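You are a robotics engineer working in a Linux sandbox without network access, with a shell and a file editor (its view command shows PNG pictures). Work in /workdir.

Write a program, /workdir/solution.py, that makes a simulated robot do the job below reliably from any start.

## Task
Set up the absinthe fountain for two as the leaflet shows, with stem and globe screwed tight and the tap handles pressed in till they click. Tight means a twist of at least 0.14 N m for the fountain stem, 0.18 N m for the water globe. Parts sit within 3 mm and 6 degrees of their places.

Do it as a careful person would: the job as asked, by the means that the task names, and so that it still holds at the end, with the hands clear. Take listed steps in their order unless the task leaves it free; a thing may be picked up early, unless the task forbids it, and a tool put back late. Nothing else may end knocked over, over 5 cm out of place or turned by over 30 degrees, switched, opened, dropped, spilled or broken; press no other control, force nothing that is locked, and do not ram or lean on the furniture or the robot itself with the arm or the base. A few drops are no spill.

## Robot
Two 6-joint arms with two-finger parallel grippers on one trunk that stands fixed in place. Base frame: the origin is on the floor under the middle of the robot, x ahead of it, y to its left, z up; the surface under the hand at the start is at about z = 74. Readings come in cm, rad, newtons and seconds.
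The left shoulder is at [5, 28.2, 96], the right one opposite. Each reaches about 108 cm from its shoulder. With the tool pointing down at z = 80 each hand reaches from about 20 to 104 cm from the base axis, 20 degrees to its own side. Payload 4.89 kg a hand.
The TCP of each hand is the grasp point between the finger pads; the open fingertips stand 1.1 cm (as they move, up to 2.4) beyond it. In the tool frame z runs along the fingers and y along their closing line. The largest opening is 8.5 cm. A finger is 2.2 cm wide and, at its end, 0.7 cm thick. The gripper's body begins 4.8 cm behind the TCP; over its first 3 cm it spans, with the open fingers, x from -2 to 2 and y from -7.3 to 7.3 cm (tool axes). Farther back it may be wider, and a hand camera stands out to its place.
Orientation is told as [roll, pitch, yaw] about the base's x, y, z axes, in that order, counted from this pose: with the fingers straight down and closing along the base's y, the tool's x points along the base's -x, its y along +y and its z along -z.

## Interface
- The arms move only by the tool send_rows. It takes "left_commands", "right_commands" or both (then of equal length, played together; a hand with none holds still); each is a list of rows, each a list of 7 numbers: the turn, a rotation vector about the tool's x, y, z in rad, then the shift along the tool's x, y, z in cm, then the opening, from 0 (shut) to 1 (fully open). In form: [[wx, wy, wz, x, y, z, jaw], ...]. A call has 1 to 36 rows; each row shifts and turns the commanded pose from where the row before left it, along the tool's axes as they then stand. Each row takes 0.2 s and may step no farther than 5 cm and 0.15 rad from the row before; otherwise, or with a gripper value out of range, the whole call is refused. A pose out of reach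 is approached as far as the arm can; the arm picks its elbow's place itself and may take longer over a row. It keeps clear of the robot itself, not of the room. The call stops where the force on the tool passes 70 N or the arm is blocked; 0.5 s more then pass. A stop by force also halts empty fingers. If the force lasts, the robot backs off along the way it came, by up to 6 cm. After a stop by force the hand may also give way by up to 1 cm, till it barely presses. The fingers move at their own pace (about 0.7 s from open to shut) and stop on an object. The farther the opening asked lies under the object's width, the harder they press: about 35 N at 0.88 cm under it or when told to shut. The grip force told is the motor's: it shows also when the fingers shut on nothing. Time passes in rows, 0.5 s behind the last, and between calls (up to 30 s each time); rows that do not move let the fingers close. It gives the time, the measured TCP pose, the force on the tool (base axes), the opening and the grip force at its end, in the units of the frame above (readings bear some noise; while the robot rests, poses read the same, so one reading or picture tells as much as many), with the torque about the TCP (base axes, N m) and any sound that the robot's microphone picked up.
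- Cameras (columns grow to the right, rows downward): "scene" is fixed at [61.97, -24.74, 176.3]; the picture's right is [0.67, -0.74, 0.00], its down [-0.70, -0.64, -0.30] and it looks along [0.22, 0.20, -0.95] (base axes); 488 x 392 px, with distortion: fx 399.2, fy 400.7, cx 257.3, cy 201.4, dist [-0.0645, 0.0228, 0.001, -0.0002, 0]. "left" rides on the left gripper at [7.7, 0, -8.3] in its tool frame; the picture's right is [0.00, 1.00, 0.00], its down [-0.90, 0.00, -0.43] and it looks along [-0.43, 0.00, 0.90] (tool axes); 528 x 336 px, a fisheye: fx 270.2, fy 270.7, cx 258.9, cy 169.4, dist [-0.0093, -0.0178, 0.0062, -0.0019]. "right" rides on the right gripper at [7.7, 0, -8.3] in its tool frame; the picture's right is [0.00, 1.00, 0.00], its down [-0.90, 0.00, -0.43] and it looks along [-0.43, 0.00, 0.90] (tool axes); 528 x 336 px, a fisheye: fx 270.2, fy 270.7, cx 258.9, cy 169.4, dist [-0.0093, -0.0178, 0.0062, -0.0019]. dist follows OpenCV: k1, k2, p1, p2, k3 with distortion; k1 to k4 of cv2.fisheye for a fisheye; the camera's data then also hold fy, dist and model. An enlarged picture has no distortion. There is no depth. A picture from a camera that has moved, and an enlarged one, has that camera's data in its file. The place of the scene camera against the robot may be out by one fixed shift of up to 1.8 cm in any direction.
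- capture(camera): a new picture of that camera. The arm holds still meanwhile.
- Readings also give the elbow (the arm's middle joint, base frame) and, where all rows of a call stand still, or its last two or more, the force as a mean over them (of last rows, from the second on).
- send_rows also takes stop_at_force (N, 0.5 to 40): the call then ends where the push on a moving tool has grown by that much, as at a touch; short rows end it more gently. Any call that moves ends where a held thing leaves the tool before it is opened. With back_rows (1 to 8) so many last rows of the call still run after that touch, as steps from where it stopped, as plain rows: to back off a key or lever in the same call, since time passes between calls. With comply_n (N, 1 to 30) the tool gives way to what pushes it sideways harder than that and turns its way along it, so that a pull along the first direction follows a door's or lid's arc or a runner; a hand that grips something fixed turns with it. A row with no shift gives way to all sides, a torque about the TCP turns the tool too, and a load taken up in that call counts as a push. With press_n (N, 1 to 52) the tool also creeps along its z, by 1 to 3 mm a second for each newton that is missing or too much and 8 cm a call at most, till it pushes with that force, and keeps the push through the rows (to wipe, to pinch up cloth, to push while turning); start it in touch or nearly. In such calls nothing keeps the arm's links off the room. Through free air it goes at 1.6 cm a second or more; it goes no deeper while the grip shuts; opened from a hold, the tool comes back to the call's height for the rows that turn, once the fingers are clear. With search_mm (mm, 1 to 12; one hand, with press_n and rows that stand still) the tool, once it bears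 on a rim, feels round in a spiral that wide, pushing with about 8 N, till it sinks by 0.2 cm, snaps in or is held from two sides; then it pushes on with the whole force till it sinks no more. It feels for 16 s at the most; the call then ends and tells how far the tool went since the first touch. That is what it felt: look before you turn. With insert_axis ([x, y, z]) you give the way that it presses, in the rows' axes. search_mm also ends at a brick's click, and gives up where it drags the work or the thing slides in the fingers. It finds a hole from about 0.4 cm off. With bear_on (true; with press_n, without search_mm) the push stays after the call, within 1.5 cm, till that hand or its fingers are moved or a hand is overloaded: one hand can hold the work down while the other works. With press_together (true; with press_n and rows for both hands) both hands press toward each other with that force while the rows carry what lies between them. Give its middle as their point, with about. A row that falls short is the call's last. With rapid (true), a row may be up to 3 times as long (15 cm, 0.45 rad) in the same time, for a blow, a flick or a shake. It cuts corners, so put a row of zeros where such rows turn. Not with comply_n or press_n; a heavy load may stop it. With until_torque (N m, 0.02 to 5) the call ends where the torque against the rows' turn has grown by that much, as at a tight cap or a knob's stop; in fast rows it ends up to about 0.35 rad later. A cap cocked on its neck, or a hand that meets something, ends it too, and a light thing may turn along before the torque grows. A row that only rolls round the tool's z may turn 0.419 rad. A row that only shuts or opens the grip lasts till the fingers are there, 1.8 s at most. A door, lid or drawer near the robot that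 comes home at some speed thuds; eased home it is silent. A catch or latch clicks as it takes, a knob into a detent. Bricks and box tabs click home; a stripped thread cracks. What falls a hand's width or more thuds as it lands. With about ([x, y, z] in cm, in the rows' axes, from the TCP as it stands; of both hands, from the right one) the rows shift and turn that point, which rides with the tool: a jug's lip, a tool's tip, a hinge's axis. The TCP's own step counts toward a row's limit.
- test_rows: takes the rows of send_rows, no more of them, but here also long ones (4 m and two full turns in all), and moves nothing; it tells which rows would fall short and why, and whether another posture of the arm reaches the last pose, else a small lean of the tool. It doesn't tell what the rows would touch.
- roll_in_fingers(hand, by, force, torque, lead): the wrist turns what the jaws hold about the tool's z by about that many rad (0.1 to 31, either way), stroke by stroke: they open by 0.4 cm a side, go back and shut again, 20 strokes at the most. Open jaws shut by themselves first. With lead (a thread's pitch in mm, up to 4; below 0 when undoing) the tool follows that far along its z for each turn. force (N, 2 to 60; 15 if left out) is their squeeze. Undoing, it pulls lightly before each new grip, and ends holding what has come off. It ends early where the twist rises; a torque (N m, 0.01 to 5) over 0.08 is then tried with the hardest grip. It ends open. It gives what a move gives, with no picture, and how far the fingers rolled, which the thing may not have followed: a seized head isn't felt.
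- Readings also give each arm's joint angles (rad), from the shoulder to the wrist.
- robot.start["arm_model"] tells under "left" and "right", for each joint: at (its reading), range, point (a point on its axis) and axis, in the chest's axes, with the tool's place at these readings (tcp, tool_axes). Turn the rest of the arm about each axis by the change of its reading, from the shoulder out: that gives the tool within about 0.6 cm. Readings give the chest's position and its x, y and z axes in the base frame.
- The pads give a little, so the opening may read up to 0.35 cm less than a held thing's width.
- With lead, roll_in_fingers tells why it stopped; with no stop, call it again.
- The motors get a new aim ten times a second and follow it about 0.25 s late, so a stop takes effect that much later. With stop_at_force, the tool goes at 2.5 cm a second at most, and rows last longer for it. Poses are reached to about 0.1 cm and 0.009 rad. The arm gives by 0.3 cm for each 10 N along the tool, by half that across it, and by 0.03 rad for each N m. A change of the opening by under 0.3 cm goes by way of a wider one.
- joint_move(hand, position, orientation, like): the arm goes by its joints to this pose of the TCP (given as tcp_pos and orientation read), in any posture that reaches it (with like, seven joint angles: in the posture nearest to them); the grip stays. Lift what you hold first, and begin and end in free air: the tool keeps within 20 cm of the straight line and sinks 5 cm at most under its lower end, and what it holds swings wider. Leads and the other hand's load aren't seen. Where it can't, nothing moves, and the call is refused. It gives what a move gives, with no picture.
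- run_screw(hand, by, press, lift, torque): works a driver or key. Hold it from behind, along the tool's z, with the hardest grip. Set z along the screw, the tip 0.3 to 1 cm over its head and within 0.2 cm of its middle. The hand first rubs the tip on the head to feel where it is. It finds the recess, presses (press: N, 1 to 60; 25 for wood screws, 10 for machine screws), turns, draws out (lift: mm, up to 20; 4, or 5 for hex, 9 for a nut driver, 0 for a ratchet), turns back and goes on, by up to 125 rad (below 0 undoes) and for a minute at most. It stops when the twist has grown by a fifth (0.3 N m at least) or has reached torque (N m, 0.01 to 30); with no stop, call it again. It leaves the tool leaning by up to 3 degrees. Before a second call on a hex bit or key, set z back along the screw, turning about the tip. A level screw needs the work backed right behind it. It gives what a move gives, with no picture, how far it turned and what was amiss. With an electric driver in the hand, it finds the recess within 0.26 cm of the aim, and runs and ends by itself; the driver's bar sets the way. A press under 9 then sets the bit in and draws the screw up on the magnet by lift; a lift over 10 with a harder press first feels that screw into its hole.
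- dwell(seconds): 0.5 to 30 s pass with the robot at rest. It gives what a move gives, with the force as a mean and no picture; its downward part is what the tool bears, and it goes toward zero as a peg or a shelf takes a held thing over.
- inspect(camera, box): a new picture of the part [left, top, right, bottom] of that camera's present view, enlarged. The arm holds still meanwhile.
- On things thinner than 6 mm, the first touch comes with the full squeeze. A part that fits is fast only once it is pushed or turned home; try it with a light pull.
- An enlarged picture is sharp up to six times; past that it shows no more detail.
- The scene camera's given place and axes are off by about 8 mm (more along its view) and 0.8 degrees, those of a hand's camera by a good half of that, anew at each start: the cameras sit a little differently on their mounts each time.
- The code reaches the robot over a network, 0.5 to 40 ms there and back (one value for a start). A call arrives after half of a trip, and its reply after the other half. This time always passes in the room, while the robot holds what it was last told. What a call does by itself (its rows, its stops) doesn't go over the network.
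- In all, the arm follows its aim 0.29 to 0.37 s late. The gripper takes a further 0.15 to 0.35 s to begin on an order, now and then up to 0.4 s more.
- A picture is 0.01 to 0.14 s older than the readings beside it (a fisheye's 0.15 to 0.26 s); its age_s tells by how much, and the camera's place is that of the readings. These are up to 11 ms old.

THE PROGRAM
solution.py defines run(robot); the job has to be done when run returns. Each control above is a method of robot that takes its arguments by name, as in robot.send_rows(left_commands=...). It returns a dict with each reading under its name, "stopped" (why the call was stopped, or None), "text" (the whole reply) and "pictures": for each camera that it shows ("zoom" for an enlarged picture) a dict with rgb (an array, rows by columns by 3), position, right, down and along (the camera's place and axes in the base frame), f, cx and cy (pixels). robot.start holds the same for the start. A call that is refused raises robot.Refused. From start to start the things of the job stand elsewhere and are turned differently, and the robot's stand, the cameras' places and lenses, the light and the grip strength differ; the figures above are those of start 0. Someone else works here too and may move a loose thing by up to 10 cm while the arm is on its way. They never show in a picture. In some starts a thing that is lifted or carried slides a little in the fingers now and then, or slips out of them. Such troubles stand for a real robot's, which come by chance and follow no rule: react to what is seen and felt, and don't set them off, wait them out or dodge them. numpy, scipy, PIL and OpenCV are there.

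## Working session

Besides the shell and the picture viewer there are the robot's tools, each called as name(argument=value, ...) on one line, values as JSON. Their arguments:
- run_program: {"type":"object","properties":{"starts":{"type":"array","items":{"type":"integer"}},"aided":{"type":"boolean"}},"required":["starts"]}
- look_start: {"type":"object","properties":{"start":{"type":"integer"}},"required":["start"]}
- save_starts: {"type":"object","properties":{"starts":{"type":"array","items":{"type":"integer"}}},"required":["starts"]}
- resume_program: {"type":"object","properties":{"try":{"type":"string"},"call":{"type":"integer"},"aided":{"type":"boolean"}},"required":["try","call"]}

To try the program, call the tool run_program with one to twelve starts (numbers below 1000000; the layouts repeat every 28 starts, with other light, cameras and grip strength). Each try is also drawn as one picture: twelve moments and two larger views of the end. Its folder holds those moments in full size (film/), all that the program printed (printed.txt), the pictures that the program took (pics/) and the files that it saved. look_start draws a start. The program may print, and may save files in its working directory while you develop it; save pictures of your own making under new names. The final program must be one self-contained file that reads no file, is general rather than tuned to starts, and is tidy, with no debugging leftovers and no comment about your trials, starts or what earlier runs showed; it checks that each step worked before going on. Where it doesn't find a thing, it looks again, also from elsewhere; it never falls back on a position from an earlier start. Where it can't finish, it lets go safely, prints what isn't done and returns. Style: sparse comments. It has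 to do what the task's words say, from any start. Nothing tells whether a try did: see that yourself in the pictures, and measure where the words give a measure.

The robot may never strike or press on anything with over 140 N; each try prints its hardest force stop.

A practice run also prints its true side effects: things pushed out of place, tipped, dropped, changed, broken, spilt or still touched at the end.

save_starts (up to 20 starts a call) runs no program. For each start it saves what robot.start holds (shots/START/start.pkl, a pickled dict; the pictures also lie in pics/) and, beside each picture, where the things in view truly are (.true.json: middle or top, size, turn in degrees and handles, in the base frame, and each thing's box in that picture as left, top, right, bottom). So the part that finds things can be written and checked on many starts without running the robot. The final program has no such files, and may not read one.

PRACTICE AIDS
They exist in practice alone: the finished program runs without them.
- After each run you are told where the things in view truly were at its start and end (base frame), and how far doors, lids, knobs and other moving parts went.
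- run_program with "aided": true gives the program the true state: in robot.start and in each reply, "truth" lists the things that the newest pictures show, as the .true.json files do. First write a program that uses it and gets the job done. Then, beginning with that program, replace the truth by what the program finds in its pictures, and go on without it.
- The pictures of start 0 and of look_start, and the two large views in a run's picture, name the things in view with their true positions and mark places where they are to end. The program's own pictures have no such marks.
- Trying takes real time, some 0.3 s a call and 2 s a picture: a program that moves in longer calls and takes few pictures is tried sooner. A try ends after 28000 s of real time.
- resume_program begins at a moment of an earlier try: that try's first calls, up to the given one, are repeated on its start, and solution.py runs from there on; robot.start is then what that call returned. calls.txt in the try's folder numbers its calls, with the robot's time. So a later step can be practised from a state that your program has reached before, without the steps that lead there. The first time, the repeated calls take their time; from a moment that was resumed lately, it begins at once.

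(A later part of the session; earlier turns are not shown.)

run_program(starts=[3,7,14], aided=true)

```text
start 3: the program ran to its end; ended at 662 s after 284 calls; force stops 0; side effects: none; picture: runs/011_start3/film.png
truly, at the start (base frame, cm): fountain base middle [84.8, -4.0, 76.6], turned -85.0 degrees; tap crossbar middle [64.0, 9.1, 75.1], turned 87.0 degrees; ice basket middle [71.4, 10.6, 75.9], turned 170.0 degrees; fountain lid middle [69.4, -12.3, 76.0], turned -20.0 degrees; absinthe glass middle [86.0, -27.9, 79.3], turned 116.0 degrees; slotted spoon middle [64.2, -32.6, 75.3], turned -78.0 degrees; sugar cube middle [98.2, -14.4, 74.8], turned 75.0 degrees; absinthe glass middle [97.5, -28.5, 79.3], turned 47.0 degrees; slotted spoon middle [70.8, -31.2, 75.3], turned -78.0 degrees; sugar cube middle [71.5, -3.7, 74.8], turned 170.0 degrees; fountain stem middle [83.3, 19.3, 84.3], turned 22.0 degrees; tap handle middle [59.3, 35.2, 75.9], turned 113.0 degrees; tap handle middle [60.0, -13.0, 75.9], turned 24.0 degrees; water globe middle [94.8, 18.7, 81.9], turned -77.0 degrees; spoon rest middle [67.6, -32.1, 74.6], turned -78.0 degrees; drying block middle [63.8, 26.0, 75.0], turned -90.0 degrees
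truly, at the end (base frame, cm): fountain base middle [83.3, -5.8, 76.6], turned -85.0 degrees; tap crossbar middle [91.0, -7.1, 75.9], turned 34.0 degrees; ice basket middle [71.4, 10.6, 75.9], turned 170.0 degrees; fountain lid middle [69.4, -12.3, 76.0], turned -20.0 degrees; absinthe glass middle [86.0, -29.4, 79.3], turned 115.0 degrees; slotted spoon middle [64.2, -32.6, 75.3], turned -78.0 degrees; sugar cube middle [98.2, -14.4, 74.8], turned 75.0 degrees; absinthe glass middle [97.5, -28.5, 79.3], turned 47.0 degrees; slotted spoon middle [70.8, -31.2, 75.3], turned -78.0 degrees; sugar cube middle [71.5, -3.7, 74.8], turned 170.0 degrees; fountain stem middle [83.3, -5.8, 87.2], turned 59.0 degrees; tap handle middle [83.9, 2.6, 77.7], turned -85.0 degrees; tap handle middle [87.2, -13.1, 76.6], turned 69.0 degrees; water globe middle [112.7, 45.2, 79.0], turned -33.0 degrees; spoon rest middle [67.6, -32.1, 74.6], turned -78.0 degrees
done stem [0.11, 1.82]
done bar [0.19, 0.58]
done handle [0.11, 0.98]
done handle [0.43, 2.73]
fail globe Lost('the globe was not between the fingers')

start 7: the program ran to its end; ended at 395 s after 150 calls; force stops 0; side effects: ab taps is still touched; picture: runs/011_start7/film.png
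truly, at the start (base frame, cm): fountain base middle [83.0, -2.0, 76.6], turned -90.0 degrees; tap crossbar middle [63.1, 4.2, 75.1], turned 79.0 degrees; ice basket middle [63.7, -17.5, 75.9], turned -160.0 degrees; fountain lid middle [72.9, -10.6, 76.0], turned 3.0 degrees; absinthe glass middle [77.5, -22.2, 79.3], turned 18.0 degrees; slotted spoon middle [61.1, -30.0, 75.3], turned -88.0 degrees; sugar cube middle [95.9, -21.3, 74.8], turned -143.0 degrees; absinthe glass middle [97.2, -1.0, 79.3], turned 168.0 degrees; slotted spoon middle [67.9, -29.8, 75.3], turned -88.0 degrees; sugar cube middle [82.0, -31.7, 74.8], turned 121.0 degrees; fountain stem middle [80.0, 23.0, 84.3], turned 11.0 degrees; tap handle middle [66.5, 35.2, 75.9], turned 128.0 degrees; tap handle middle [69.5, 6.7, 75.9], turned 101.0 degrees; water globe middle [91.6, 34.4, 80.7], turned -149.0 degrees; spoon rest middle [64.5, -30.1, 74.6], turned -88.0 degrees; drying block middle [63.8, 26.0, 75.0], turned -90.0 degrees
truly, at the end (base frame, cm): fountain base middle [81.8, -2.0, 76.6], turned -94.0 degrees; tap crossbar middle [82.7, -1.8, 98.9], turned -90.0 degrees; ice basket middle [63.7, -17.5, 75.9], turned -160.0 degrees; fountain lid middle [72.7, -10.6, 76.0], turned 4.0 degrees; absinthe glass middle [77.5, -22.2, 79.3], turned 18.0 degrees; slotted spoon middle [61.1, -30.0, 75.3], turned -88.0 degrees; sugar cube middle [95.9, -21.3, 74.8], turned -143.0 degrees; absinthe glass middle [97.2, -1.0, 79.3], turned 168.0 degrees; slotted spoon middle [67.9, -29.8, 75.3], turned -88.0 degrees; sugar cube middle [82.0, -31.7, 74.8], turned 121.0 degrees; fountain stem middle [81.8, -2.0, 87.2], turned 34.0 degrees; tap handle middle [66.5, 35.2, 75.9], turned 128.0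 degrees; tap handle middle [69.5, 6.7, 75.9], turned 101.0 degrees; water globe middle [91.6, 34.4, 80.7], turned -149.0 degrees; leaflet middle [113.0, -5.1, 87.3], turned -87.0 degrees; peg board middle [86.4, 24.2, 75.1], turned -79.0 degrees
done stem [0.27, 0.3]
fail bar Trouble('the bar did not go in')

start 14: the program ran to its end; ended at 350 s after 135 calls; force stops 0; side effects: none; picture: runs/011_start14/film.png
truly, at the start (base frame, cm): fountain base middle [75.0, -7.6, 76.6], turned -180.0 degrees; tap crossbar middle [69.7, -17.0, 75.1], turned -2.0 degrees; ice basket middle [71.5, 7.1, 75.9], turned -78.0 degrees; fountain lid middle [82.2, 10.0, 76.0], turned 125.0 degrees; absinthe glass middle [54.0, -13.0, 79.3], turned 70.0 degrees; slotted spoon middle [55.0, 12.5, 75.3], turned 178.0 degrees; sugar cube middle [50.6, 0.8, 74.8], turned -129.0 degrees; absinthe glass middle [42.7, -12.9, 79.3], turned -70.0 degrees; slotted spoon middle [54.8, 5.7, 75.3], turned 178.0 degrees; sugar cube middle [39.4, -0.8, 74.8], turned 74.0 degrees; fountain stem middle [104.3, -10.1, 84.3], turned -119.0 degrees; tap handle middle [93.5, 14.1, 75.9], turned 59.0 degrees; tap handle middle [93.0, 1.1, 76.2], turned -55.0 degrees; water globe middle [99.0, -23.7, 81.9], turned -165.0 degrees; leaflet middle [54.9, -35.3, 87.3], turned -171.0 degrees; spoon rest middle [54.7, 9.1, 74.6], turned 178.0 degrees
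truly, at the end (base frame, cm): fountain base middle [74.2, -7.4, 76.6], turned -179.0 degrees; tap crossbar middle [69.7, -17.0, 75.1], turned -2.0 degrees; ice basket middle [71.5, 7.1, 75.9], turned -78.0 degrees; fountain lid middle [82.2, 10.0, 76.0], turned 125.0 degrees; absinthe glass middle [54.0, -13.0, 79.3], turned 70.0 degrees; slotted spoon middle [55.0, 12.5, 75.3], turned 178.0 degrees; sugar cube middle [50.6, 0.8, 74.8], turned -129.0 degrees; absinthe glass middle [42.7, -12.9, 79.3], turned -70.0 degrees; slotted spoon middle [54.8, 5.7, 75.3], turned 178.0 degrees; sugar cube middle [39.4, -0.8, 74.8], turned 74.0 degrees; fountain stem middle [74.2, -7.4, 87.2], turned -47.0 degrees; tap handle middle [93.5, 14.1, 75.9], turned 59.0 degrees; tap handle middle [93.0, 1.1, 76.2], turned -55.0 degrees; water globe middle [99.0, -23.7, 81.9], turned -165.0 degrees; leaflet middle [54.9, -35.3, 87.3], turned -171.0 degrees; spoon rest middle [54.7, 9.1, 74.6], turned 178.0 degrees
done stem [0.48, 1.53]
fail bar Trouble('no free way for the left arm')
```

```bash
cd /workdir; sed -n '/PLAN stem/,/DONE stem/p' runs/011_start3/dbg.txt | cut -c1-230 | head -120
```

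```text
[34 54s] PLAN stem left pitch 38  hold 0 arc 135 True at [83.3, 19.4, 84.4]
[35 91s]   . l 16  [78.27, 18.89, 94.98] F [0.3, 0.1, 0.2] T [0.0, 0.0, -0.05] w 4.96 0.1  
[36 91s] fit stem [20] share 0.57 moved [-0.06, -0.06, -0.01] 2.3deg err [-0.08, -0.0, 0.06] yaw 0 tilt 0.1/0
[37 94s]   . l 6 {'stop_at_force': 4} [80.4, 19.05, 92.2] F [-0.1, -0.2, -0.1] T [-0.01, -0.01, 0.05] w 4.96 0.0  
[38 95s]   . l 3  [80.31, 18.95, 92.08] F [0.2, 0.2, -0.0] T [0.0, 0.0, 0.01] w 4.96 0.0  
[39 96s]   . l 3  [80.32, 19.1, 92.2] F [0.3, 0.0, 0.1] T [-0.01, -0.02, 0.0] w 4.96 0.1  
[40 99s]   . l 9 {'stop_at_force': 4} [82.49, 19.35, 89.41] F [0.1, -0.1, -0.0] T [0.02, -0.01, -0.01] w 4.96 0.1  
[41 100s]   . l 3  [82.35, 19.2, 89.39] F [-0.0, 0.1, -0.1] T [0.01, 0.0, -0.02] w 4.96 0.0  
[42 101s]   . l 1  [82.35, 19.21, 89.4] F [-0.4, 0.1, 0.0] T [0.01, -0.03, 0.01] w 2.25 25.3  
[43 103s]   . l 7  [82.44, 19.23, 91.87] F [-0.2, 0.0, -3.0] T [0.01, 0.02, -0.01] w 2.25 25.8  
[43 103s] > put
[44 108s]   . l 18  [84.26, -4.47, 94.87] F [0.3, -0.1, -3.1] T [-0.03, 0.04, 0.01] w 2.25 25.0  
[44 108s] > watch
[45 114s]   . r 27  [89.68, -22.1, 89.76] F [0.0, 0.2, 0.1] T [-0.01, -0.03, -0.01] w 8.54 0.1  
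[47 114s] fit stem [21, 22] share 0.61 moved [0.08, 0.03, -0.06] 0.2deg err [-0.05, -0.03, -0.02] yaw 0 tilt 0.2/0
[47 114s] fit base [21, 22] share 0.68 moved [-0.01, -0.01, -0.09] 0.1deg err [0.01, 0.0, -0.13] yaw -0 tilt 0.1/0
[48 116s]   . l 5 {'stop_at_force': 5} [84.04, -4.56, 93.81] F [-0.5, 0.0, -2.9] T [0.0, 0.02, -0.02] w 2.25 25.1  
[49 118s]   . l 3  [83.95, -4.42, 93.77] F [0.2, 0.0, -3.4] T [0.0, 0.01, -0.01] w 2.25 25.3  
[51 118s] fit stem [23, 24] share 0.60 moved [-0.01, -0.0, 0.0] 0.1deg err [-0.04, -0.02, -0.03] yaw 0 tilt 0.3/0
[51 118s] fit base [23, 24] share 0.67 moved [0.0, -0.01, -0.06] 0.0deg err [0.01, -0.0, -0.18] yaw -0 tilt 0.1/0
[52 120s]   . l 3 {'stop_at_force': 5} [84.02, -4.49, 93.83] F [0.2, 0.2, -3.1] T [0.0, 0.03, -0.03] w 2.25 25.6  
[53 121s]   . l 3  [83.98, -4.49, 93.73] F [0.0, -0.1, -3.0] T [0.0, 0.04, 0.0] w 2.25 24.8  
[54 124s]   . l 27 {'stop_at_force': 3} [83.96, -4.54, 92.72] F [3.5, -0.9, -3.1] T [0.07, 0.04, -0.03] w 2.25 24.9 stopped in row 15 (left hand): the force on the tool changed by as much as was asked; the commanded pose now lies 
[55 131s]   . r 27  [43.9, -25.79, 111.81] F [-0.4, 0.1, -0.1] T [0.01, 0.02, 0.0] w 8.54 0.1  
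[55 131s] > screw
[56 140s]   . l 36 {'until_torque': 0.12} [84.7, -3.33, 92.7] F [3.3, -0.2, -5.0] T [0.04, -0.02, 0.07] w 2.25 25.5  
[57 141s]   . l 2 {'until_torque': 0.12} [84.7, -3.33, 92.7] F [3.4, -0.6, -4.8] T [0.02, 0.0, 0.1] w 2.25 25.6  
[58 143s]   . l 1  [84.61, -3.3, 92.75] F [1.2, -0.2, -1.2] T [0.03, -0.01, 0.01] w 4.96 0.0  
[59 147s]   . l 21  [83.7, -4.51, 92.74] F [-0.3, 0.2, 0.1] T [0.0, -0.02, -0.01] w 4.96 0.1  
[60 149s]   . l 3  [83.93, -4.56, 92.75] F [0.1, 0.1, 0.1] T [0.02, 0.01, 0.01] w 4.96 0.0  
[61 150s]   . l 1  [83.94, -4.61, 92.75] F [1.0, -1.1, 0.2] T [-0.03, 0.01, -0.03] w 2.29 24.2  
[62 158s]   . l 36 {'until_torque': 0.12} [84.57, -3.65, 92.74] F [2.6, -2.0, -0.1] T [-0.03, -0.04, 0.04] w 2.29 24.6  
[63 159s]   . l 2 {'until_torque': 0.12} [84.57, -3.65, 92.74] F [3.4, -2.6, 0.2] T [-0.06, 0.0, 0.06] w 2.29 24.6  
[64 161s]   . l 1  [84.57, -3.66, 92.74] F [0.1, -0.2, 0.1] T [0.02, 0.0, -0.01] w 4.93 0.0  
[65 166s]   . l 21  [84.12, -4.48, 92.74] F [-0.2, 0.2, -0.2] T [-0.02, 0.03, 0.02] w 4.93 0.0  
[66 167s]   . l 3  [84.0, -4.65, 92.75] F [0.0, 0.0, -0.1] T [-0.01, 0.02, 0.0] w 4.93 0.1  
[67 168s]   . l 1  [83.98, -4.6, 92.76] F [-0.5, 0.6, 0.2] T [0.04, 0.03, 0.01] w 2.28 25.2  
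[68 176s]   . l 36 {'until_torque': 0.12} [84.59, -3.64, 92.72] F [-1.0, -5.1, -0.1] T [0.02, 0.09, 0.02] w 2.28 24.8  
[69 177s]   . l 2 {'until_torque': 0.12} [84.59, -3.63, 92.72] F [-0.9, -4.8, -0.1] T [0.05, 0.07, 0.0] w 2.28 25.1  
[70 179s]   . l 1  [84.59, -3.65, 92.72] F [-0.3, -0.1, 0.0] T [0.01, 0.0, -0.04] w 4.94 0.0  
[71 184s]   . l 21  [84.0, -4.58, 92.69] F [0.1, -0.3, 0.2] T [0.03, 0.01, 0.0] w 4.94 0.1  
[72 186s]   . l 1  [83.99, -4.57, 92.7] F [0.0, 0.2, -0.1] T [0.01, -0.02, -0.02] w 2.27 25.1  
[73 193s]   . l 36 {'until_torque': 0.12} [84.61, -3.65, 92.65] F [-1.2, -5.0, 0.9] T [0.08, 0.05, 0.08] w 2.27 25.7  
[74 194s]   . l 2 {'until_torque': 0.12} [84.61, -3.65, 92.65] F [-0.7, -4.6, 0.3] T [0.02, 0.01, 0.02] w 2.27 25.6  
[75 196s]   . l 1  [84.61, -3.67, 92.64] F [-0.1, -0.1, 0.0] T [-0.02, -0.04, 0.01] w 4.92 0.1  
[76 201s]   . l 21  [83.99, -4.84, 92.79] F [0.2, -0.2, 0.0] T [0.02, 0.0, -0.01] w 4.92 0.1  
[77 202s]   . l 3  [84.04, -4.63, 92.8] F [-0.0, 0.1, -0.1] T [0.02, 0.02, -0.01] w 4.92 0.1  
[78 204s]   . l 3  [83.95, -4.57, 92.8] F [-0.3, 0.4, -0.1] T [-0.04, -0.03, -0.02] w 4.92 0.0  
[79 205s]   . l 1  [83.95, -4.58, 92.8] F [0.0, -0.4, 0.4] T [0.04, -0.01, -0.05] w 2.27 25.0  
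[80 213s]   . l 36 {'until_torque': 0.12} [84.79, -3.68, 92.77] F [-5.9, 1.8, 0.5] T [0.04, 0.04, -0.05] w 2.27 25.0  
[81 214s]   . l 2 {'until_torque': 0.12} [84.79, -3.68, 92.77] F [-5.9, 1.9, 0.9] T [0.0, 0.02, -0.03] w 2.27 24.9  
[82 216s]   . l 1  [84.81, -3.74, 92.75] F [-1.6, 0.4, -0.4] T [-0.02, -0.02, -0.02] w 4.92 0.0  
[83 221s]   . l 21  [84.08, -4.53, 92.73] F [-0.3, 0.0, -0.2] T [-0.04, 0.01, 0.02] w 4.92 0.0  
[84 222s]   . l 3  [84.02, -4.59, 92.7] F [0.2, -0.2, 0.0] T [-0.02, -0.02, 0.02] w 4.92 0.0  
[85 223s]   . l 1  [84.03, -4.59, 92.7] F [0.2, -0.2, -0.0] T [-0.01, 0.01, -0.03] w 2.28 25.4  
[86 231s]   . l 36 {'until_torque': 0.12} [84.88, -3.62, 92.7] F [-5.9, -0.3, 0.7] T [0.03, 0.03, -0.03] w 2.22 25.5  
[87 232s]   . l 2 {'until_torque': 0.12} [84.88, -3.62, 92.7] F [-5.3, 0.0, 0.1] T [0.03, 0.03, -0.03] w 2.22 25.1  
[88 234s]   . l 1  [84.94, -3.61, 92.7] F [-1.6, 0.3, -0.2] T [-0.01, 0.02, 0.02] w 4.94 0.1  
[89 239s]   . l 21  [83.89, -4.62, 92.61] F [0.1, 0.1, -0.1] T [-0.01, 0.04, 0.02] w 4.94 0.1  
[90 240s]   . l 3  [84.02, -4.62, 92.62] F [-0.2, -0.0, 0.0] T [0.01, -0.03, -0.03] w 4.94 0.0  
[91 241s]   . l 1  [84.02, -4.61, 92.63] F [-0.2, -0.0, 0.2] T [0.01, 0.03, -0.01] w 2.29 25.2  
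[92 249s]   . l 36 {'until_torque': 0.12} [84.8, -3.68, 92.58] F [-5.5, 4.4, 1.2] T [0.03, -0.01, -0.01] w 2.21 25.0  
[93 250s]   . l 2 {'until_torque': 0.12} [84.8, -3.69, 92.58] F [-5.3, 3.9, 0.6] T [0.01, -0.02, -0.02] w 2.21 25.4  
[94 252s]   . l 1  [84.79, -3.67, 92.58] F [-0.4, -0.0, -0.2] T [0.02, 0.03, -0.02] w 4.93 0.0  
[95 257s]   . l 21  [83.9, -4.68, 92.52] F [-0.1, 0.2, 0.0] T [-0.02, 0.01, 0.0] w 4.93 0.0  
[96 258s]   . l 3  [83.98, -4.61, 92.54] F [0.3, -0.1, -0.1] T [-0.01, -0.01, 0.0] w 4.93 0.1  
[97 260s]   . l 1  [84.0, -4.65, 92.56] F [1.0, -1.4, 0.2] T [-0.02, 0.0, -0.02] w 2.22 24.7  
[98 267s]   . l 36 {'until_torque': 0.12} [84.88, -3.79, 92.47] F [4.0, 4.8, -0.5] T [0.16, -0.09, 0.08] w 2.22 25.4  
[99 268s]   . l 2 {'until_torque': 0.12} [84.88, -3.79, 92.47] F [3.9, 4.8, 0.1] T [0.2, -0.05, 0.04] w 2.22 25.4  
[100 270s]   . l 1  [84.89, -3.77, 92.48] F [0.2, -0.1, -0.1] T [0.01, 0.02, -0.04] w 4.94 0.0  
[101 275s]   . l 21  [83.98, -4.7, 92.39] F [0.2, -0.0, -0.5] T [0.03, -0.03, -0.02] w 4.94 0.0  
[102 276s]   . l 1  [84.01, -4.77, 92.43] F [1.4, -1.9, 0.4] T [0.08, 0.06, -0.04] w 2.24 25.2  
[103 285s]   . l 36 {'until_torque': 0.12} [85.02, -4.09, 92.38] F [1.9, 2.7, 0.4] T [0.19, -0.14, 0.01] w 2.24 24.5  
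[104 286s]   . l 2 {'until_torque': 0.12} [85.02, -4.09, 92.38] F [1.3, 2.8, -0.2] T [0.16, -0.22, 0.04] w 2.24 25.0  
[105 287s]   . l 1  [84.9, -4.27, 92.55] F [0.3, 1.2, -0.7] T [0.02, 0.01, -0.04] w 4.92 0.1  
[106 292s]   . l 21  [83.93, -4.63, 92.5] F [0.3, -0.2, 0.0] T [0.0, 0.0, -0.03] w 4.92 0.1  
[107 293s]   . l 3  [84.08, -4.74, 92.51] F [0.1, -0.2, -0.0] T [-0.02, 0.01, 0.01] w 4.92 0.1  
[108 294s]   . l 1  [84.09, -4.82, 92.57] F [1.1, -2.2, 0.4] T [0.01, 0.01, -0.03] w 2.23 25.2  
[109 302s]   . l 36 {'until_torque': 0.12} [84.87, -4.03, 92.47] F [-2.4, 3.5, 1.4] T [0.19, -0.16, 0.04] w 2.27 25.2  
[110 303s]   . l 2 {'until_torque': 0.12} [84.87, -4.03, 92.47] F [-2.4, 4.0, 1.8] T [0.19, -0.15, 0.01] w 2.27 25.1  
[111 305s]   . l 1  [84.86, -4.02, 92.47] F [-0.2, -0.1, -0.1] T [-0.01, -0.01, -0.02] w 4.94 0.1  
[112 310s]   . l 21  [83.87, -4.76, 92.38] F [0.1, -0.2, -0.4] T [0.01, -0.02, -0.01] w 4.94 0.1  
[113 311s]   . l 3  [84.11, -4.71, 92.38] F [-0.0, -0.1, -0.2] T [0.0, 0.02, 0.0] w 4.94 0.0  
[114 313s]   . l 3  [84.05, -4.79, 92.39] F [-0.3, 0.1, -0.3] T [0.02, -0.06, -0.03] w 4.94 0.1  
[115 314s]   . l 1  [84.05, -4.87, 92.36] F [0.5, -1.4, 0.0] T [0.07, 0.05, 0.0] w 2.28 25.2  
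[116 319s]   . l 36 {'until_torque': 0.12} [84.05, -4.39, 92.31] F [-0.8, 0.5, 0.7] T [0.06, -0.04, -0.11] w 2.23 25.2 stopped in row 17 (left hand): the torque grew by the amount asked; the commanded pose is now the measured one 
[117 321s]   . l 5  [84.05, -4.38, 92.31] F [-0.1, 0.3, -0.2] T [0.02, -0.03, 0.06] w 2.23 25.1  
[118 322s]   . l 5  [84.06, -4.37, 92.32] F [-0.2, -0.2, -0.0] T [0.01, -0.04, 0.07] w 2.23 24.9  
[119 324s]   . l 5  [84.06, -4.37, 92.31] F [0.0, 0.2, 0.1] T [-0.02, 0.02, 0.11] w 2.23 24.3  
[120 326s]   . l 5  [84.07, -4.36, 92.31] F [0.2, -0.3, 0.1] T [-0.02, -0.03, 0.13] w 2.23 24.7  
[121 327s]   . l 5  [84.07, -4.35, 92.31] F [-0.1, -0.2, -0.0] T [0.03, -0.04, 0.13] w 2.23 24.8  
[122 329s]   . l 5  [84.08, -4.34, 92.31] F [0.1, -0.1, 0.0] T [-0.01, 0.04, 0.12] w 2.23 25.2  
[123 331s]   . l 5  [84.08, -4.32, 92.31] F [-0.2, -0.4, 0.0] T [-0.04, -0.04, 0.17] w 2.23 24.5  
[124 332s]   . l 5  [84.09, -4.31, 92.31] F [-0.4, -0.5, -0.0] T [0.2, -0.18, 0.17] w 2.23 25.0  
[125 334s]   . l 5  [84.1, -4.3, 92.31] F [-0.2, -0.3, 0.0] T [0.21, -0.15, 0.15] w 2.23 25.0  
[126 336s]   . l 5  [84.1, -4.3, 92.31] F [-0.6, -0.6, -0.1] T [0.03, 0.03, 0.16] w 2.23 25.1  
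[127 337s]   . l 5  [84.11, -4.29, 92.31] F [-0.6, -0.6, -0.1] T [0.2, -0.18, 0.19] w 2.23 25.3  
[128 339s]   . l 5  [84.11, -4.28, 92.31] F [-0.4, -0.5, -0.0] T [0.03, 0.02, 0.18] w 2.23 24.9  
[129 341s]   . l 5  [84.12, -4.28, 92.31] F [-0.4, -0.4, 0.0] T [0.03, 0.02, 0.15] w 2.23 24.7  
[130 342s]   . l 5  [84.12, -4.26, 92.31] F [-0.2, -0.7, -0.2] T [0.22, -0.15, 0.2] w 2.23 24.9  
[131 344s]   . l 5  [84.12, -4.26, 92.31] F [-0.2, -0.2, 0.1] T [0.03, -0.02, 0.21] w 2.23 24.5  
[132 346s]   . l 5  [84.14, -4.25, 92.31] F [-0.4, -0.2, -0.2] T [0.21, -0.17, 0.18] w 2.23 24.6  
[133 347s]   . l 5  [84.14, -4.25, 92.31] F [-0.4, -0.5, 0.0] T [0.0, 0.03, 0.21] w 2.23 24.8  
[134 349s]   . l 5  [84.15, -4.23, 92.31] F [-0.5, -0.3, -0.1] T [0.23, -0.16, 0.24] w 2.23 25.2  
[134 349s] > let_go
[135 350s]   . l 1  [84.15, -4.22, 92.31] F [0.0, -0.3, -0.1] T [0.0, -0.04, -0.01] w 4.93 0.0  
[136 353s]   . l 9  [80.61, -6.62, 97.95] F [1.1, 3.1, 0.2] T [0.08, -0.02, 0.1] w 5.03 0.8  
[138 353s] fit stem [25, 26] share 0.14 moved [-0.0, 0.05, -0.1] 1.8deg err [1.39, 1.86, -0.34] yaw 0 tilt 1.9/0
[139 358s]   . l 18  [43.87, 25.82, 112.02] F [-0.3, 0.0, -0.1] T [0.05, -0.02, 0.03] w 4.91 0.1  
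[139 358s] DONE stem [0.11, 1.82] cpu 70
```

```bash
cd /workdir; for s in 3 7 14; do ls -l --time-style=full-iso runs/011_start$s/dbg.txt | cut -c30-80; done; sed -n '/PLAN bar/,$p' runs/011_start3/dbg.txt | cut -c1-200 | grep -v '  \. . 3  ' | head -120
```

```text
4 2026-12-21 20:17:22.276746179 +0000 runs/011_star
4 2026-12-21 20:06:49.048720599 +0000 runs/011_star
5 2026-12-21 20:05:04.204716364 +0000 runs/011_star
[139 358s] PLAN bar right pitch 38  hold 0 arc 0 True at [63.8, 9.1, 75.1]
[140 364s]   . r 18  [60.81, 5.26, 82.21] F [0.2, 0.0, 0.2] T [-0.01, -0.01, 0.0] w 5.23 0.1  
[141 364s] fit bar [27] share 0.58 moved [0.14, 0.05, -0.01] 0.1deg err [-0.01, 0.09, 0.0] yaw -0 tilt 0.0/0
[142 366s]   . r 6 {'stop_at_force': 4} [62.37, 6.97, 79.43] F [0.1, 0.2, 0.1] T [0.0, 0.02, -0.04] w 5.19 0.1  
[145 372s]   . r 10 {'stop_at_force': 4} [63.42, 8.51, 76.65] F [-0.3, 0.1, -0.1] T [0.0, 0.0, 0.0] w 5.25 0.1  
[146 373s]   . r 1  [63.42, 8.5, 76.65] F [-0.0, 0.0, 0.0] T [-0.01, 0.0, 0.02] w 3.55 25.1  
[147 375s]   . r 7  [63.45, 8.52, 79.13] F [0.2, -0.1, -2.3] T [-0.02, 0.01, -0.02] w 3.55 24.9  
[147 375s] > put
[148 381s]   . r 22  [84.23, -4.66, 100.22] F [0.1, -0.0, -2.3] T [-0.02, -0.01, -0.01] w 3.55 24.4  
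[148 381s] > watch
[149 384s]   . l 14  [71.34, 9.36, 106.61] F [0.2, -0.0, 0.3] T [0.0, -0.02, 0.02] w 4.91 0.2  
[151 384s] fit bar [28, 29] share 0.61 moved [-0.02, -0.02, 0.05] 0.4deg err [-0.02, 0.06, 0.01] yaw 1 tilt 0.4/0
[151 384s] fit stem [28, 29] share 0.15 moved [-0.1, -0.01, -0.0] 0.1deg err [1.3, 1.85, -0.34] yaw 0 tilt 1.9/0
[152 386s]   . r 5 {'stop_at_force': 5} [84.05, -4.55, 99.04] F [0.1, 0.0, -2.3] T [-0.05, 0.02, -0.01] w 3.55 25.0  
[158 391s] fit bar [30, 31] share 0.59 moved [-0.02, -0.01, 0.0] 0.1deg err [-0.03, 0.02, 0.06] yaw 1 tilt 0.5/0
[158 391s] fit stem [30, 31] share 0.17 moved [0.03, -0.05, -0.01] 0.1deg err [1.33, 1.8, -0.35] yaw 0 tilt 1.8/0
[159 393s]   . r 3 {'stop_at_force': 5} [84.18, -4.72, 99.09] F [-0.0, -0.1, -2.4] T [-0.03, 0.01, 0.0] w 3.55 25.0  
[161 400s]   . r 29 {'stop_at_force': 3} [84.15, -4.57, 95.63] F [-0.3, 0.6, -1.7] T [-0.03, 0.02, 0.01] w 3.55 24.7 stopped in row 26 (right hand): the force on the tool changed by as much as was ask
[161 400s] > let_go
[162 401s]   . r 1  [84.14, -4.56, 95.64] F [0.0, -0.0, -0.6] T [0.02, 0.01, 0.02] w 5.2 0.0  heard: thud
[163 404s]   . r 9  [81.82, -8.27, 101.19] F [-0.2, -0.0, 0.3] T [0.02, 0.01, 0.01] w 5.2 0.1  
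[165 404s] fit bar [32, 33] share 0.09 moved [-0.12, 0.03, 0.14] 0.6deg err [-6.57, 2.08, 18.14] yaw 59 tilt 0.4/90
[166 408s]   . l 14  [43.89, 25.74, 112.15] F [-0.6, 0.1, 0.2] T [-0.01, -0.02, 0.02] w 4.91 0.1  
[167 411s]   . r 16  [43.86, -25.82, 111.83] F [-0.6, -0.1, 0.0] T [-0.03, -0.02, 0.01] w 5.2 0.0  
[167 411s] DONE bar [0.19, 0.58] cpu 74
[167 411s] PLAN handle right pitch 38  hold 0 arc 0 True at [59.9, -13.0, 75.9]
[168 416s]   . r 17  [55.21, -15.02, 84.37] F [-0.0, 0.2, 0.0] T [-0.02, 0.02, -0.03] w 2.33 0.0  
[169 416s] fit handle [34] share 0.59 moved [0.07, 0.05, -0.0] 1.1deg err [-0.03, 0.04, 0.0] yaw 1 tilt 0.0/0
[170 419s]   . r 6 {'stop_at_force': 4} [57.24, -13.93, 81.58] F [-0.2, 0.0, 0.0] T [0.0, 0.02, 0.0] w 2.33 0.1  
[172 423s]   . r 9 {'stop_at_force': 4} [59.26, -13.32, 78.84] F [0.2, 0.2, 0.0] T [0.0, -0.02, -0.03] w 2.33 0.1  
[173 424s]   . r 1  [59.26, -13.32, 78.83] F [-0.1, -0.0, -0.0] T [0.0, 0.03, -0.01] w 0.6 26.4  
[174 426s]   . r 7  [59.27, -13.32, 81.31] F [-0.4, 0.0, -0.3] T [-0.01, 0.02, 0.01] w 0.6 26.7  
[174 426s] > put
[175 433s]   . r 27  [84.97, -11.3, 101.48] F [0.2, 0.0, -0.2] T [0.02, 0.01, 0.0] w 0.6 26.7  
[175 433s] > watch
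[176 437s]   . l 15  [66.89, -5.62, 105.82] F [0.3, -0.3, 0.0] T [-0.01, -0.01, 0.02] w 4.91 0.1  
[178 437s] fit handle [35, 36] share 0.49 moved [-0.02, 0.05, 0.05] 0.8deg err [0.01, 0.03, -0.0] yaw -0 tilt 1.2/1
[178 437s] fit bar [35, 36] share 0.10 moved [0.07, 0.05, 0.02] 0.2deg err [-6.5, 2.13, 18.16] yaw 59 tilt 0.4/90
[179 439s]   . r 5 {'stop_at_force': 5} [85.23, -11.17, 100.43] F [0.3, 0.1, -0.0] T [-0.01, -0.01, -0.04] w 0.6 26.6  
[183 441s] fit handle [37, 38] share 0.51 moved [-0.0, 0.03, -0.01] 0.5deg err [0.01, -0.0, 0.04] yaw -1 tilt 1.0/0
[183 441s] fit bar [37, 38] share 0.10 moved [-0.01, -0.0, -0.02] 0.4deg err [-6.51, 2.13, 18.14] yaw 59 tilt 0.4/90
[184 443s]   . r 3 {'stop_at_force': 5} [85.23, -11.28, 100.43] F [-0.2, 0.1, -0.2] T [-0.01, -0.01, 0.02] w 0.6 26.6  
[185 450s]   . r 33 {'stop_at_force': 3} [85.15, -11.34, 98.0] F [-0.2, -0.1, -0.2] T [-0.03, 0.0, -0.01] w 0.6 27.0  
[185 450s] > press
[186 453s]   . r 8 {'press_n': 6, 'insert_axis': [0.63, -0.0, 0.78]} [85.16, -11.34, 95.94] F [0.1, -0.0, -0.4] T [-0.01, 0.04, 0.05] w 0.6 27.0  
[187 455s]   . r 8 {'press_n': 12, 'insert_axis': [0.63, -0.0, 0.78]} [85.16, -11.34, 91.86] F [0.0, 0.1, -0.2] T [0.02, -0.03, 0.02] w 0.6 26.8  
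[188 457s]   . r 8 {'press_n': 18, 'insert_axis': [0.63, -0.0, 0.78]} [85.16, -11.34, 87.12] F [0.3, -0.1, -0.3] T [0.01, -0.01, 0.0] w 0.6 26.3  
[189 459s]   . r 8 {'press_n': 24, 'insert_axis': [0.63, -0.0, 0.78]} [85.21, -11.32, 82.42] F [0.3, 0.0, 0.1] T [-0.34, -0.03, 0.03] w 0.6 26.6  
[190 462s]   . r 8 {'press_n': 32, 'insert_axis': [0.62, -0.0, 0.79]} [85.23, -11.39, 82.02] F [-4.7, -0.7, 24.4] T [-1.37, 0.27, 0.02] w 0.61 26.7  
[191 463s] > let_go
[192 465s]   . r 1  [85.29, -11.4, 82.13] F [0.1, -0.0, 0.5] T [-0.01, 0.0, -0.02] w 2.29 0.0  
[193 467s]   . r 9  [85.58, -15.75, 85.79] F [-0.2, 0.2, -0.1] T [0.02, 0.0, 0.01] w 2.29 0.0  
[195 467s] fit handle [39, 40] share 0.09 moved [-0.0, -0.11, -0.01] 1.0deg err [-2.0, 2.15, 18.81] yaw 42 tilt 0.6/106
[196 471s]   . l 15  [43.91, 25.75, 112.19] F [-0.6, 0.0, 0.0] T [0.02, -0.01, 0.01] w 4.91 0.1  
[197 477s]   . r 24  [44.23, -26.05, 112.26] F [-0.2, -0.3, 0.3] T [-0.01, 0.0, 0.0] w 2.29 0.1  
[197 477s] DONE handle [0.11, 0.98] cpu 77
[197 477s] PLAN handle left pitch 38  hold 0 arc 0 True at [59.2, 35.3, 75.9]
[198 482s]   . l 21  [60.36, 30.32, 84.41] F [0.2, 0.0, -0.1] T [0.02, -0.03, -0.01] w 2.33 0.1  
[199 482s] fit handle [41] share 0.34 moved [0.14, -0.11, -0.0] 4.3deg err [0.03, 0.04, -0.01] yaw -11 tilt 0.0/0
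[200 485s]   . l 6 {'stop_at_force': 4} [59.88, 32.25, 81.61] F [0.1, 0.1, -0.2] T [0.0, 0.01, 0.02] w 2.33 0.1  
[203 490s]   . l 10 {'stop_at_force': 4} [59.45, 34.45, 78.88] F [0.2, 0.1, 0.1] T [-0.01, 0.03, -0.01] w 2.33 0.0  
[204 492s]   . l 1  [59.45, 34.45, 78.88] F [-0.1, 0.1, 0.1] T [0.03, -0.04, 0.0] w 0.62 25.9  
[205 494s]   . l 7  [59.53, 34.5, 81.37] F [0.0, -0.0, -0.1] T [-0.01, 0.0, 0.0] w 0.62 26.9  
[205 494s] > put
[206 502s]   . l 36  [83.74, 3.53, 101.38] F [0.1, -0.1, -0.2] T [-0.01, 0.03, 0.01] w 0.62 27.4  
[207 503s]   . l 1  [83.74, 3.53, 101.39] F [0.2, 0.1, -0.0] T [-0.01, 0.0, 0.02] w 0.62 26.7  
[207 503s] > watch
[208 506s]   . r 14  [65.78, -2.27, 105.84] F [0.2, 0.4, -0.0] T [-0.02, 0.02, 0.0] w 2.29 0.0  
[210 506s] fit handle [42, 43] share 0.53 moved [-0.0, 0.04, 0.04] 1.3deg err [0.02, -0.03, 0.04] yaw 0 tilt 0.5/1
[210 506s] fit bar [42, 43] share 0.08 moved [-0.04, 0.02, -0.0] 0.1deg err [-6.55, 2.05, 18.14] yaw 60 tilt 0.4/90
[211 508s]   . l 4 {'stop_at_force': 5} [83.76, 3.37, 100.45] F [-0.0, 0.1, -0.2] T [0.04, 0.0, 0.01] w 0.62 26.0  
[213 508s] fit handle [44, 45] share 0.52 moved [-0.01, 0.0, 0.02] 0.2deg err [0.02, 0.0, 0.02] yaw 1 tilt 0.2/1
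[213 508s] fit bar [44, 45] share 0.09 moved [-0.01, -0.01, 0.05] 0.1deg err [-6.56, 2.04, 18.19] yaw 60 tilt 0.4/90
[214 510s]   . l 3 {'stop_at_force': 5} [83.76, 3.38, 100.45] F [0.0, 0.2, 0.1] T [-0.02, 0.0, 0.01] w 0.62 26.5  
[215 517s]   . l 32 {'stop_at_force': 3} [83.77, 3.44, 98.22] F [-0.3, 0.0, -0.3] T [0.03, -0.02, -0.01] w 0.62 27.1  
[215 517s] > press
[216 519s]   . l 8 {'press_n': 6, 'insert_axis': [0.62, -0.0, 0.79]} [83.77, 3.42, 96.24] F [0.1, 0.1, -0.3] T [-0.02, 0.01, -0.01] w 0.62 26.7  
[217 522s]   . l 8 {'press_n': 12, 'insert_axis': [0.62, -0.0, 0.79]} [83.76, 3.41, 92.22] F [0.2, -0.1, -0.1] T [0.03, -0.01, -0.03] w 0.62 26.5  
[218 524s]   . l 8 {'press_n': 18, 'insert_axis': [0.62, -0.0, 0.79]} [83.79, 3.41, 87.41] F [0.4, -0.0, -0.1] T [0.01, 0.01, 0.02] w 0.62 25.8  
[219 526s]   . l 8 {'press_n': 24, 'insert_axis': [0.62, -0.0, 0.79]} [83.75, 3.43, 82.55] F [0.0, -0.1, -0.2] T [0.0, 0.01, 0.0] w 0.62 27.0  
[220 528s]   . l 8 {'press_n': 32, 'insert_axis': [0.62, -0.0, 0.79]} [83.81, 3.43, 80.59] F [-2.6, 0.7, 15.3] T [-0.19, 0.11, -0.03] w 0.62 26.2  
[221 530s] > let_go
[222 532s]   . l 1  [83.84, 3.45, 80.61] F [0.1, -0.3, 0.0] T [-0.02, 0.0, 0.04] w 2.3 0.0  
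[223 534s]   . l 9  [83.31, 7.66, 84.54] F [-0.1, 0.2, -0.0] T [0.0, 0.01, -0.02] w 2.3 0.1  
[225 534s] fit handle [46, 47] share 0.16 moved [0.07, -0.42, -0.03] 2.7deg err [-0.04, -0.41, 17.74] yaw 3 tilt 0.5/0
[226 538s]   . r 14  [44.11, -26.01, 112.17] F [-0.5, -0.1, 0.0] T [0.01, 0.01, -0.01] w 2.29 0.1  
[227 542s]   . l 18  [44.16, 25.98, 112.2] F [-0.1, 0.3, 0.0] T [0.02, -0.01, -0.02] w 2.3 0.1  
[227 542s] DONE handle [0.43, 2.73] cpu 80
[227 542s] PLAN globe left pitch 54  hold 0 arc 135 True at [94.8, 18.9, 82.0]
[228 549s]   . l 20  [88.75, 17.36, 92.95] F [0.2, -0.1, -0.1] T [-0.01, 0.03, -0.03] w 8.52 0.0  
[229 549s] fit globe [48] share 0.41 moved [0.28, -0.02, 0.0] 1.3deg err [0.27, 0.2, 0.07] yaw 0 tilt 0.0/0
[230 551s]   . l 6 {'stop_at_force': 4} [91.76, 18.01, 90.88] F [-0.0, 0.1, -0.0] T [0.01, 0.0, 0.02] w 8.52 0.1  
[231 554s]   . l 10 {'stop_at_force': 4} [94.56, 18.68, 88.79] F [-0.2, 0.0, -0.5] T [0.01, 0.01, 0.01] w 8.52 0.1  
[232 555s]   . l 1  [94.55, 18.67, 88.81] F [0.1, -0.2, 0.2] T [0.02, -0.03, -0.04] w 5.75 24.8  
[233 558s]   . l 7  [94.65, 18.74, 91.23] F [-0.3, -0.1, -3.2] T [-0.01, 0.0, 0.01] w 5.75 25.6  
[233 558s] > put
[234 564s]   . l 24  [84.14, -4.23, 111.01] F [0.1, 0.1, -3.3] T [0.02, 0.01, 0.02] w 5.75 25.2  
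[234 564s] > watch
[235 571s]   . r 30  [87.83, -16.54, 98.71] F [0.2, 0.3, -0.1] T [-0.01, 0.01, 0.0] w 2.29 0.1  
[237 571s] fit globe [49, 50] share 0.38 moved [-0.11, -0.06, 0.02] 1.0deg err [0.13, 0.14, -0.01] yaw 0 tilt 0.7/0
[237 571s] fit stem [49, 50] share 0.12 moved [0.01, -0.02, -0.02] 0.0deg err [1.34, 1.77, -0.36] yaw 0 tilt 1.8/0
[238 572s]   . l 4 {'stop_at_force': 5} [83.99, -4.24, 110.09] F [-0.1, -0.2, -3.3] T [0.01, 0.03, 0.03] w 5.75 26.0  
[241 574s] fit globe [51, 52] share 0.42 moved [-0.14, -0.01, 0.02] 1.5deg err [0.04, 0.17, 0.08] yaw 0 tilt 1.9/1
[241 574s] fit stem [51, 52] share 0.12 moved [0.02, 0.01, 0.0] 0.0deg err [1.36, 1.78, -0.36] yaw 0 tilt 1.8/0
[242 575s]   . l 4 {'stop_at_force': 5} [84.05, -4.23, 109.99] F [0.2, -0.2, -3.2] T [0.05, 0.05, -0.01] w 5.75 25.5  
[245 583s]   . l 25 {'stop_at_force': 3} [84.01, -4.37, 108.25] F [0.4, 0.5, -1.3] T [0.15, -0.1, 0.04] w 5.75 25.2  
[246 590s]   . r 30  [44.08, -26.13, 112.21] F [-0.2, 0.4, -0.1] T [-0.01, 0.03, 0.01] w 2.29 0.1  
[246 590s] > screw
[247 599s]   . l 36 {'until_torque': 0.12} [84.5, -3.42, 108.17] F [1.8, -0.3, -1.3] T [0.09, -0.09, 0.05] w 5.75 25.0 stopped in row 28 (left hand): the torque grew by the amount asked; the commanded
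[248 600s]   . l 5  [84.53, -3.43, 108.19] F [0.2, 0.1, -3.0] T [0.03, 0.0, 0.01] w 5.75 25.3  
[249 602s]   . l 5  [84.48, -3.36, 108.17] F [1.0, 0.2, -1.8] T [-0.04, -0.08, 0.07] w 5.75 25.5  
[250 604s]   . l 5  [84.55, -3.37, 108.18] F [1.4, 0.8, -3.2] T [0.1, -0.16, 0.01] w 5.75 25.5  
[251 605s]   . l 5  [84.55, -3.35, 108.17] F [0.8, -0.0, -2.7] T [0.01, -0.15, 0.0] w 5.75 25.5  
[252 607s]   . l 5  [84.55, -3.39, 108.19] F [1.8, 0.2, -3.6] T [0.09, -0.27, 0.07] w 5.75 25.5  
[253 609s]   . l 5  [84.56, -3.33, 108.22] F [2.5, 0.4, -3.4] T [0.06, -0.27, 0.0] w 5.75 25.3  
[254 610s]   . l 5  [84.65, -3.37, 108.16] F [2.7, 0.5, -2.6] T [0.16, -0.33, 0.03] w 5.75 25.5  
[255 612s]   . l 5  [84.63, -3.33, 108.16] F [2.9, 0.2, -3.2] T [0.1, -0.38, 0.09] w 5.75 25.2  
[256 614s]   . l 5  [84.69, -3.39, 108.16] F [3.0, 0.8, -2.9] T [0.15, -0.33, 0.07] w 5.75 24.9  
[257 615s]   . l 5  [84.65, -3.34, 108.15] F [3.4, 0.8, -3.0] T [0.14, -0.41, 0.06] w 5.75 25.6  
[258 617s]   . l 5  [84.65, -3.36, 108.15] F [4.3, 0.3, -2.9] T [0.04, -0.49, 0.12] w 5.75 25.1  
```

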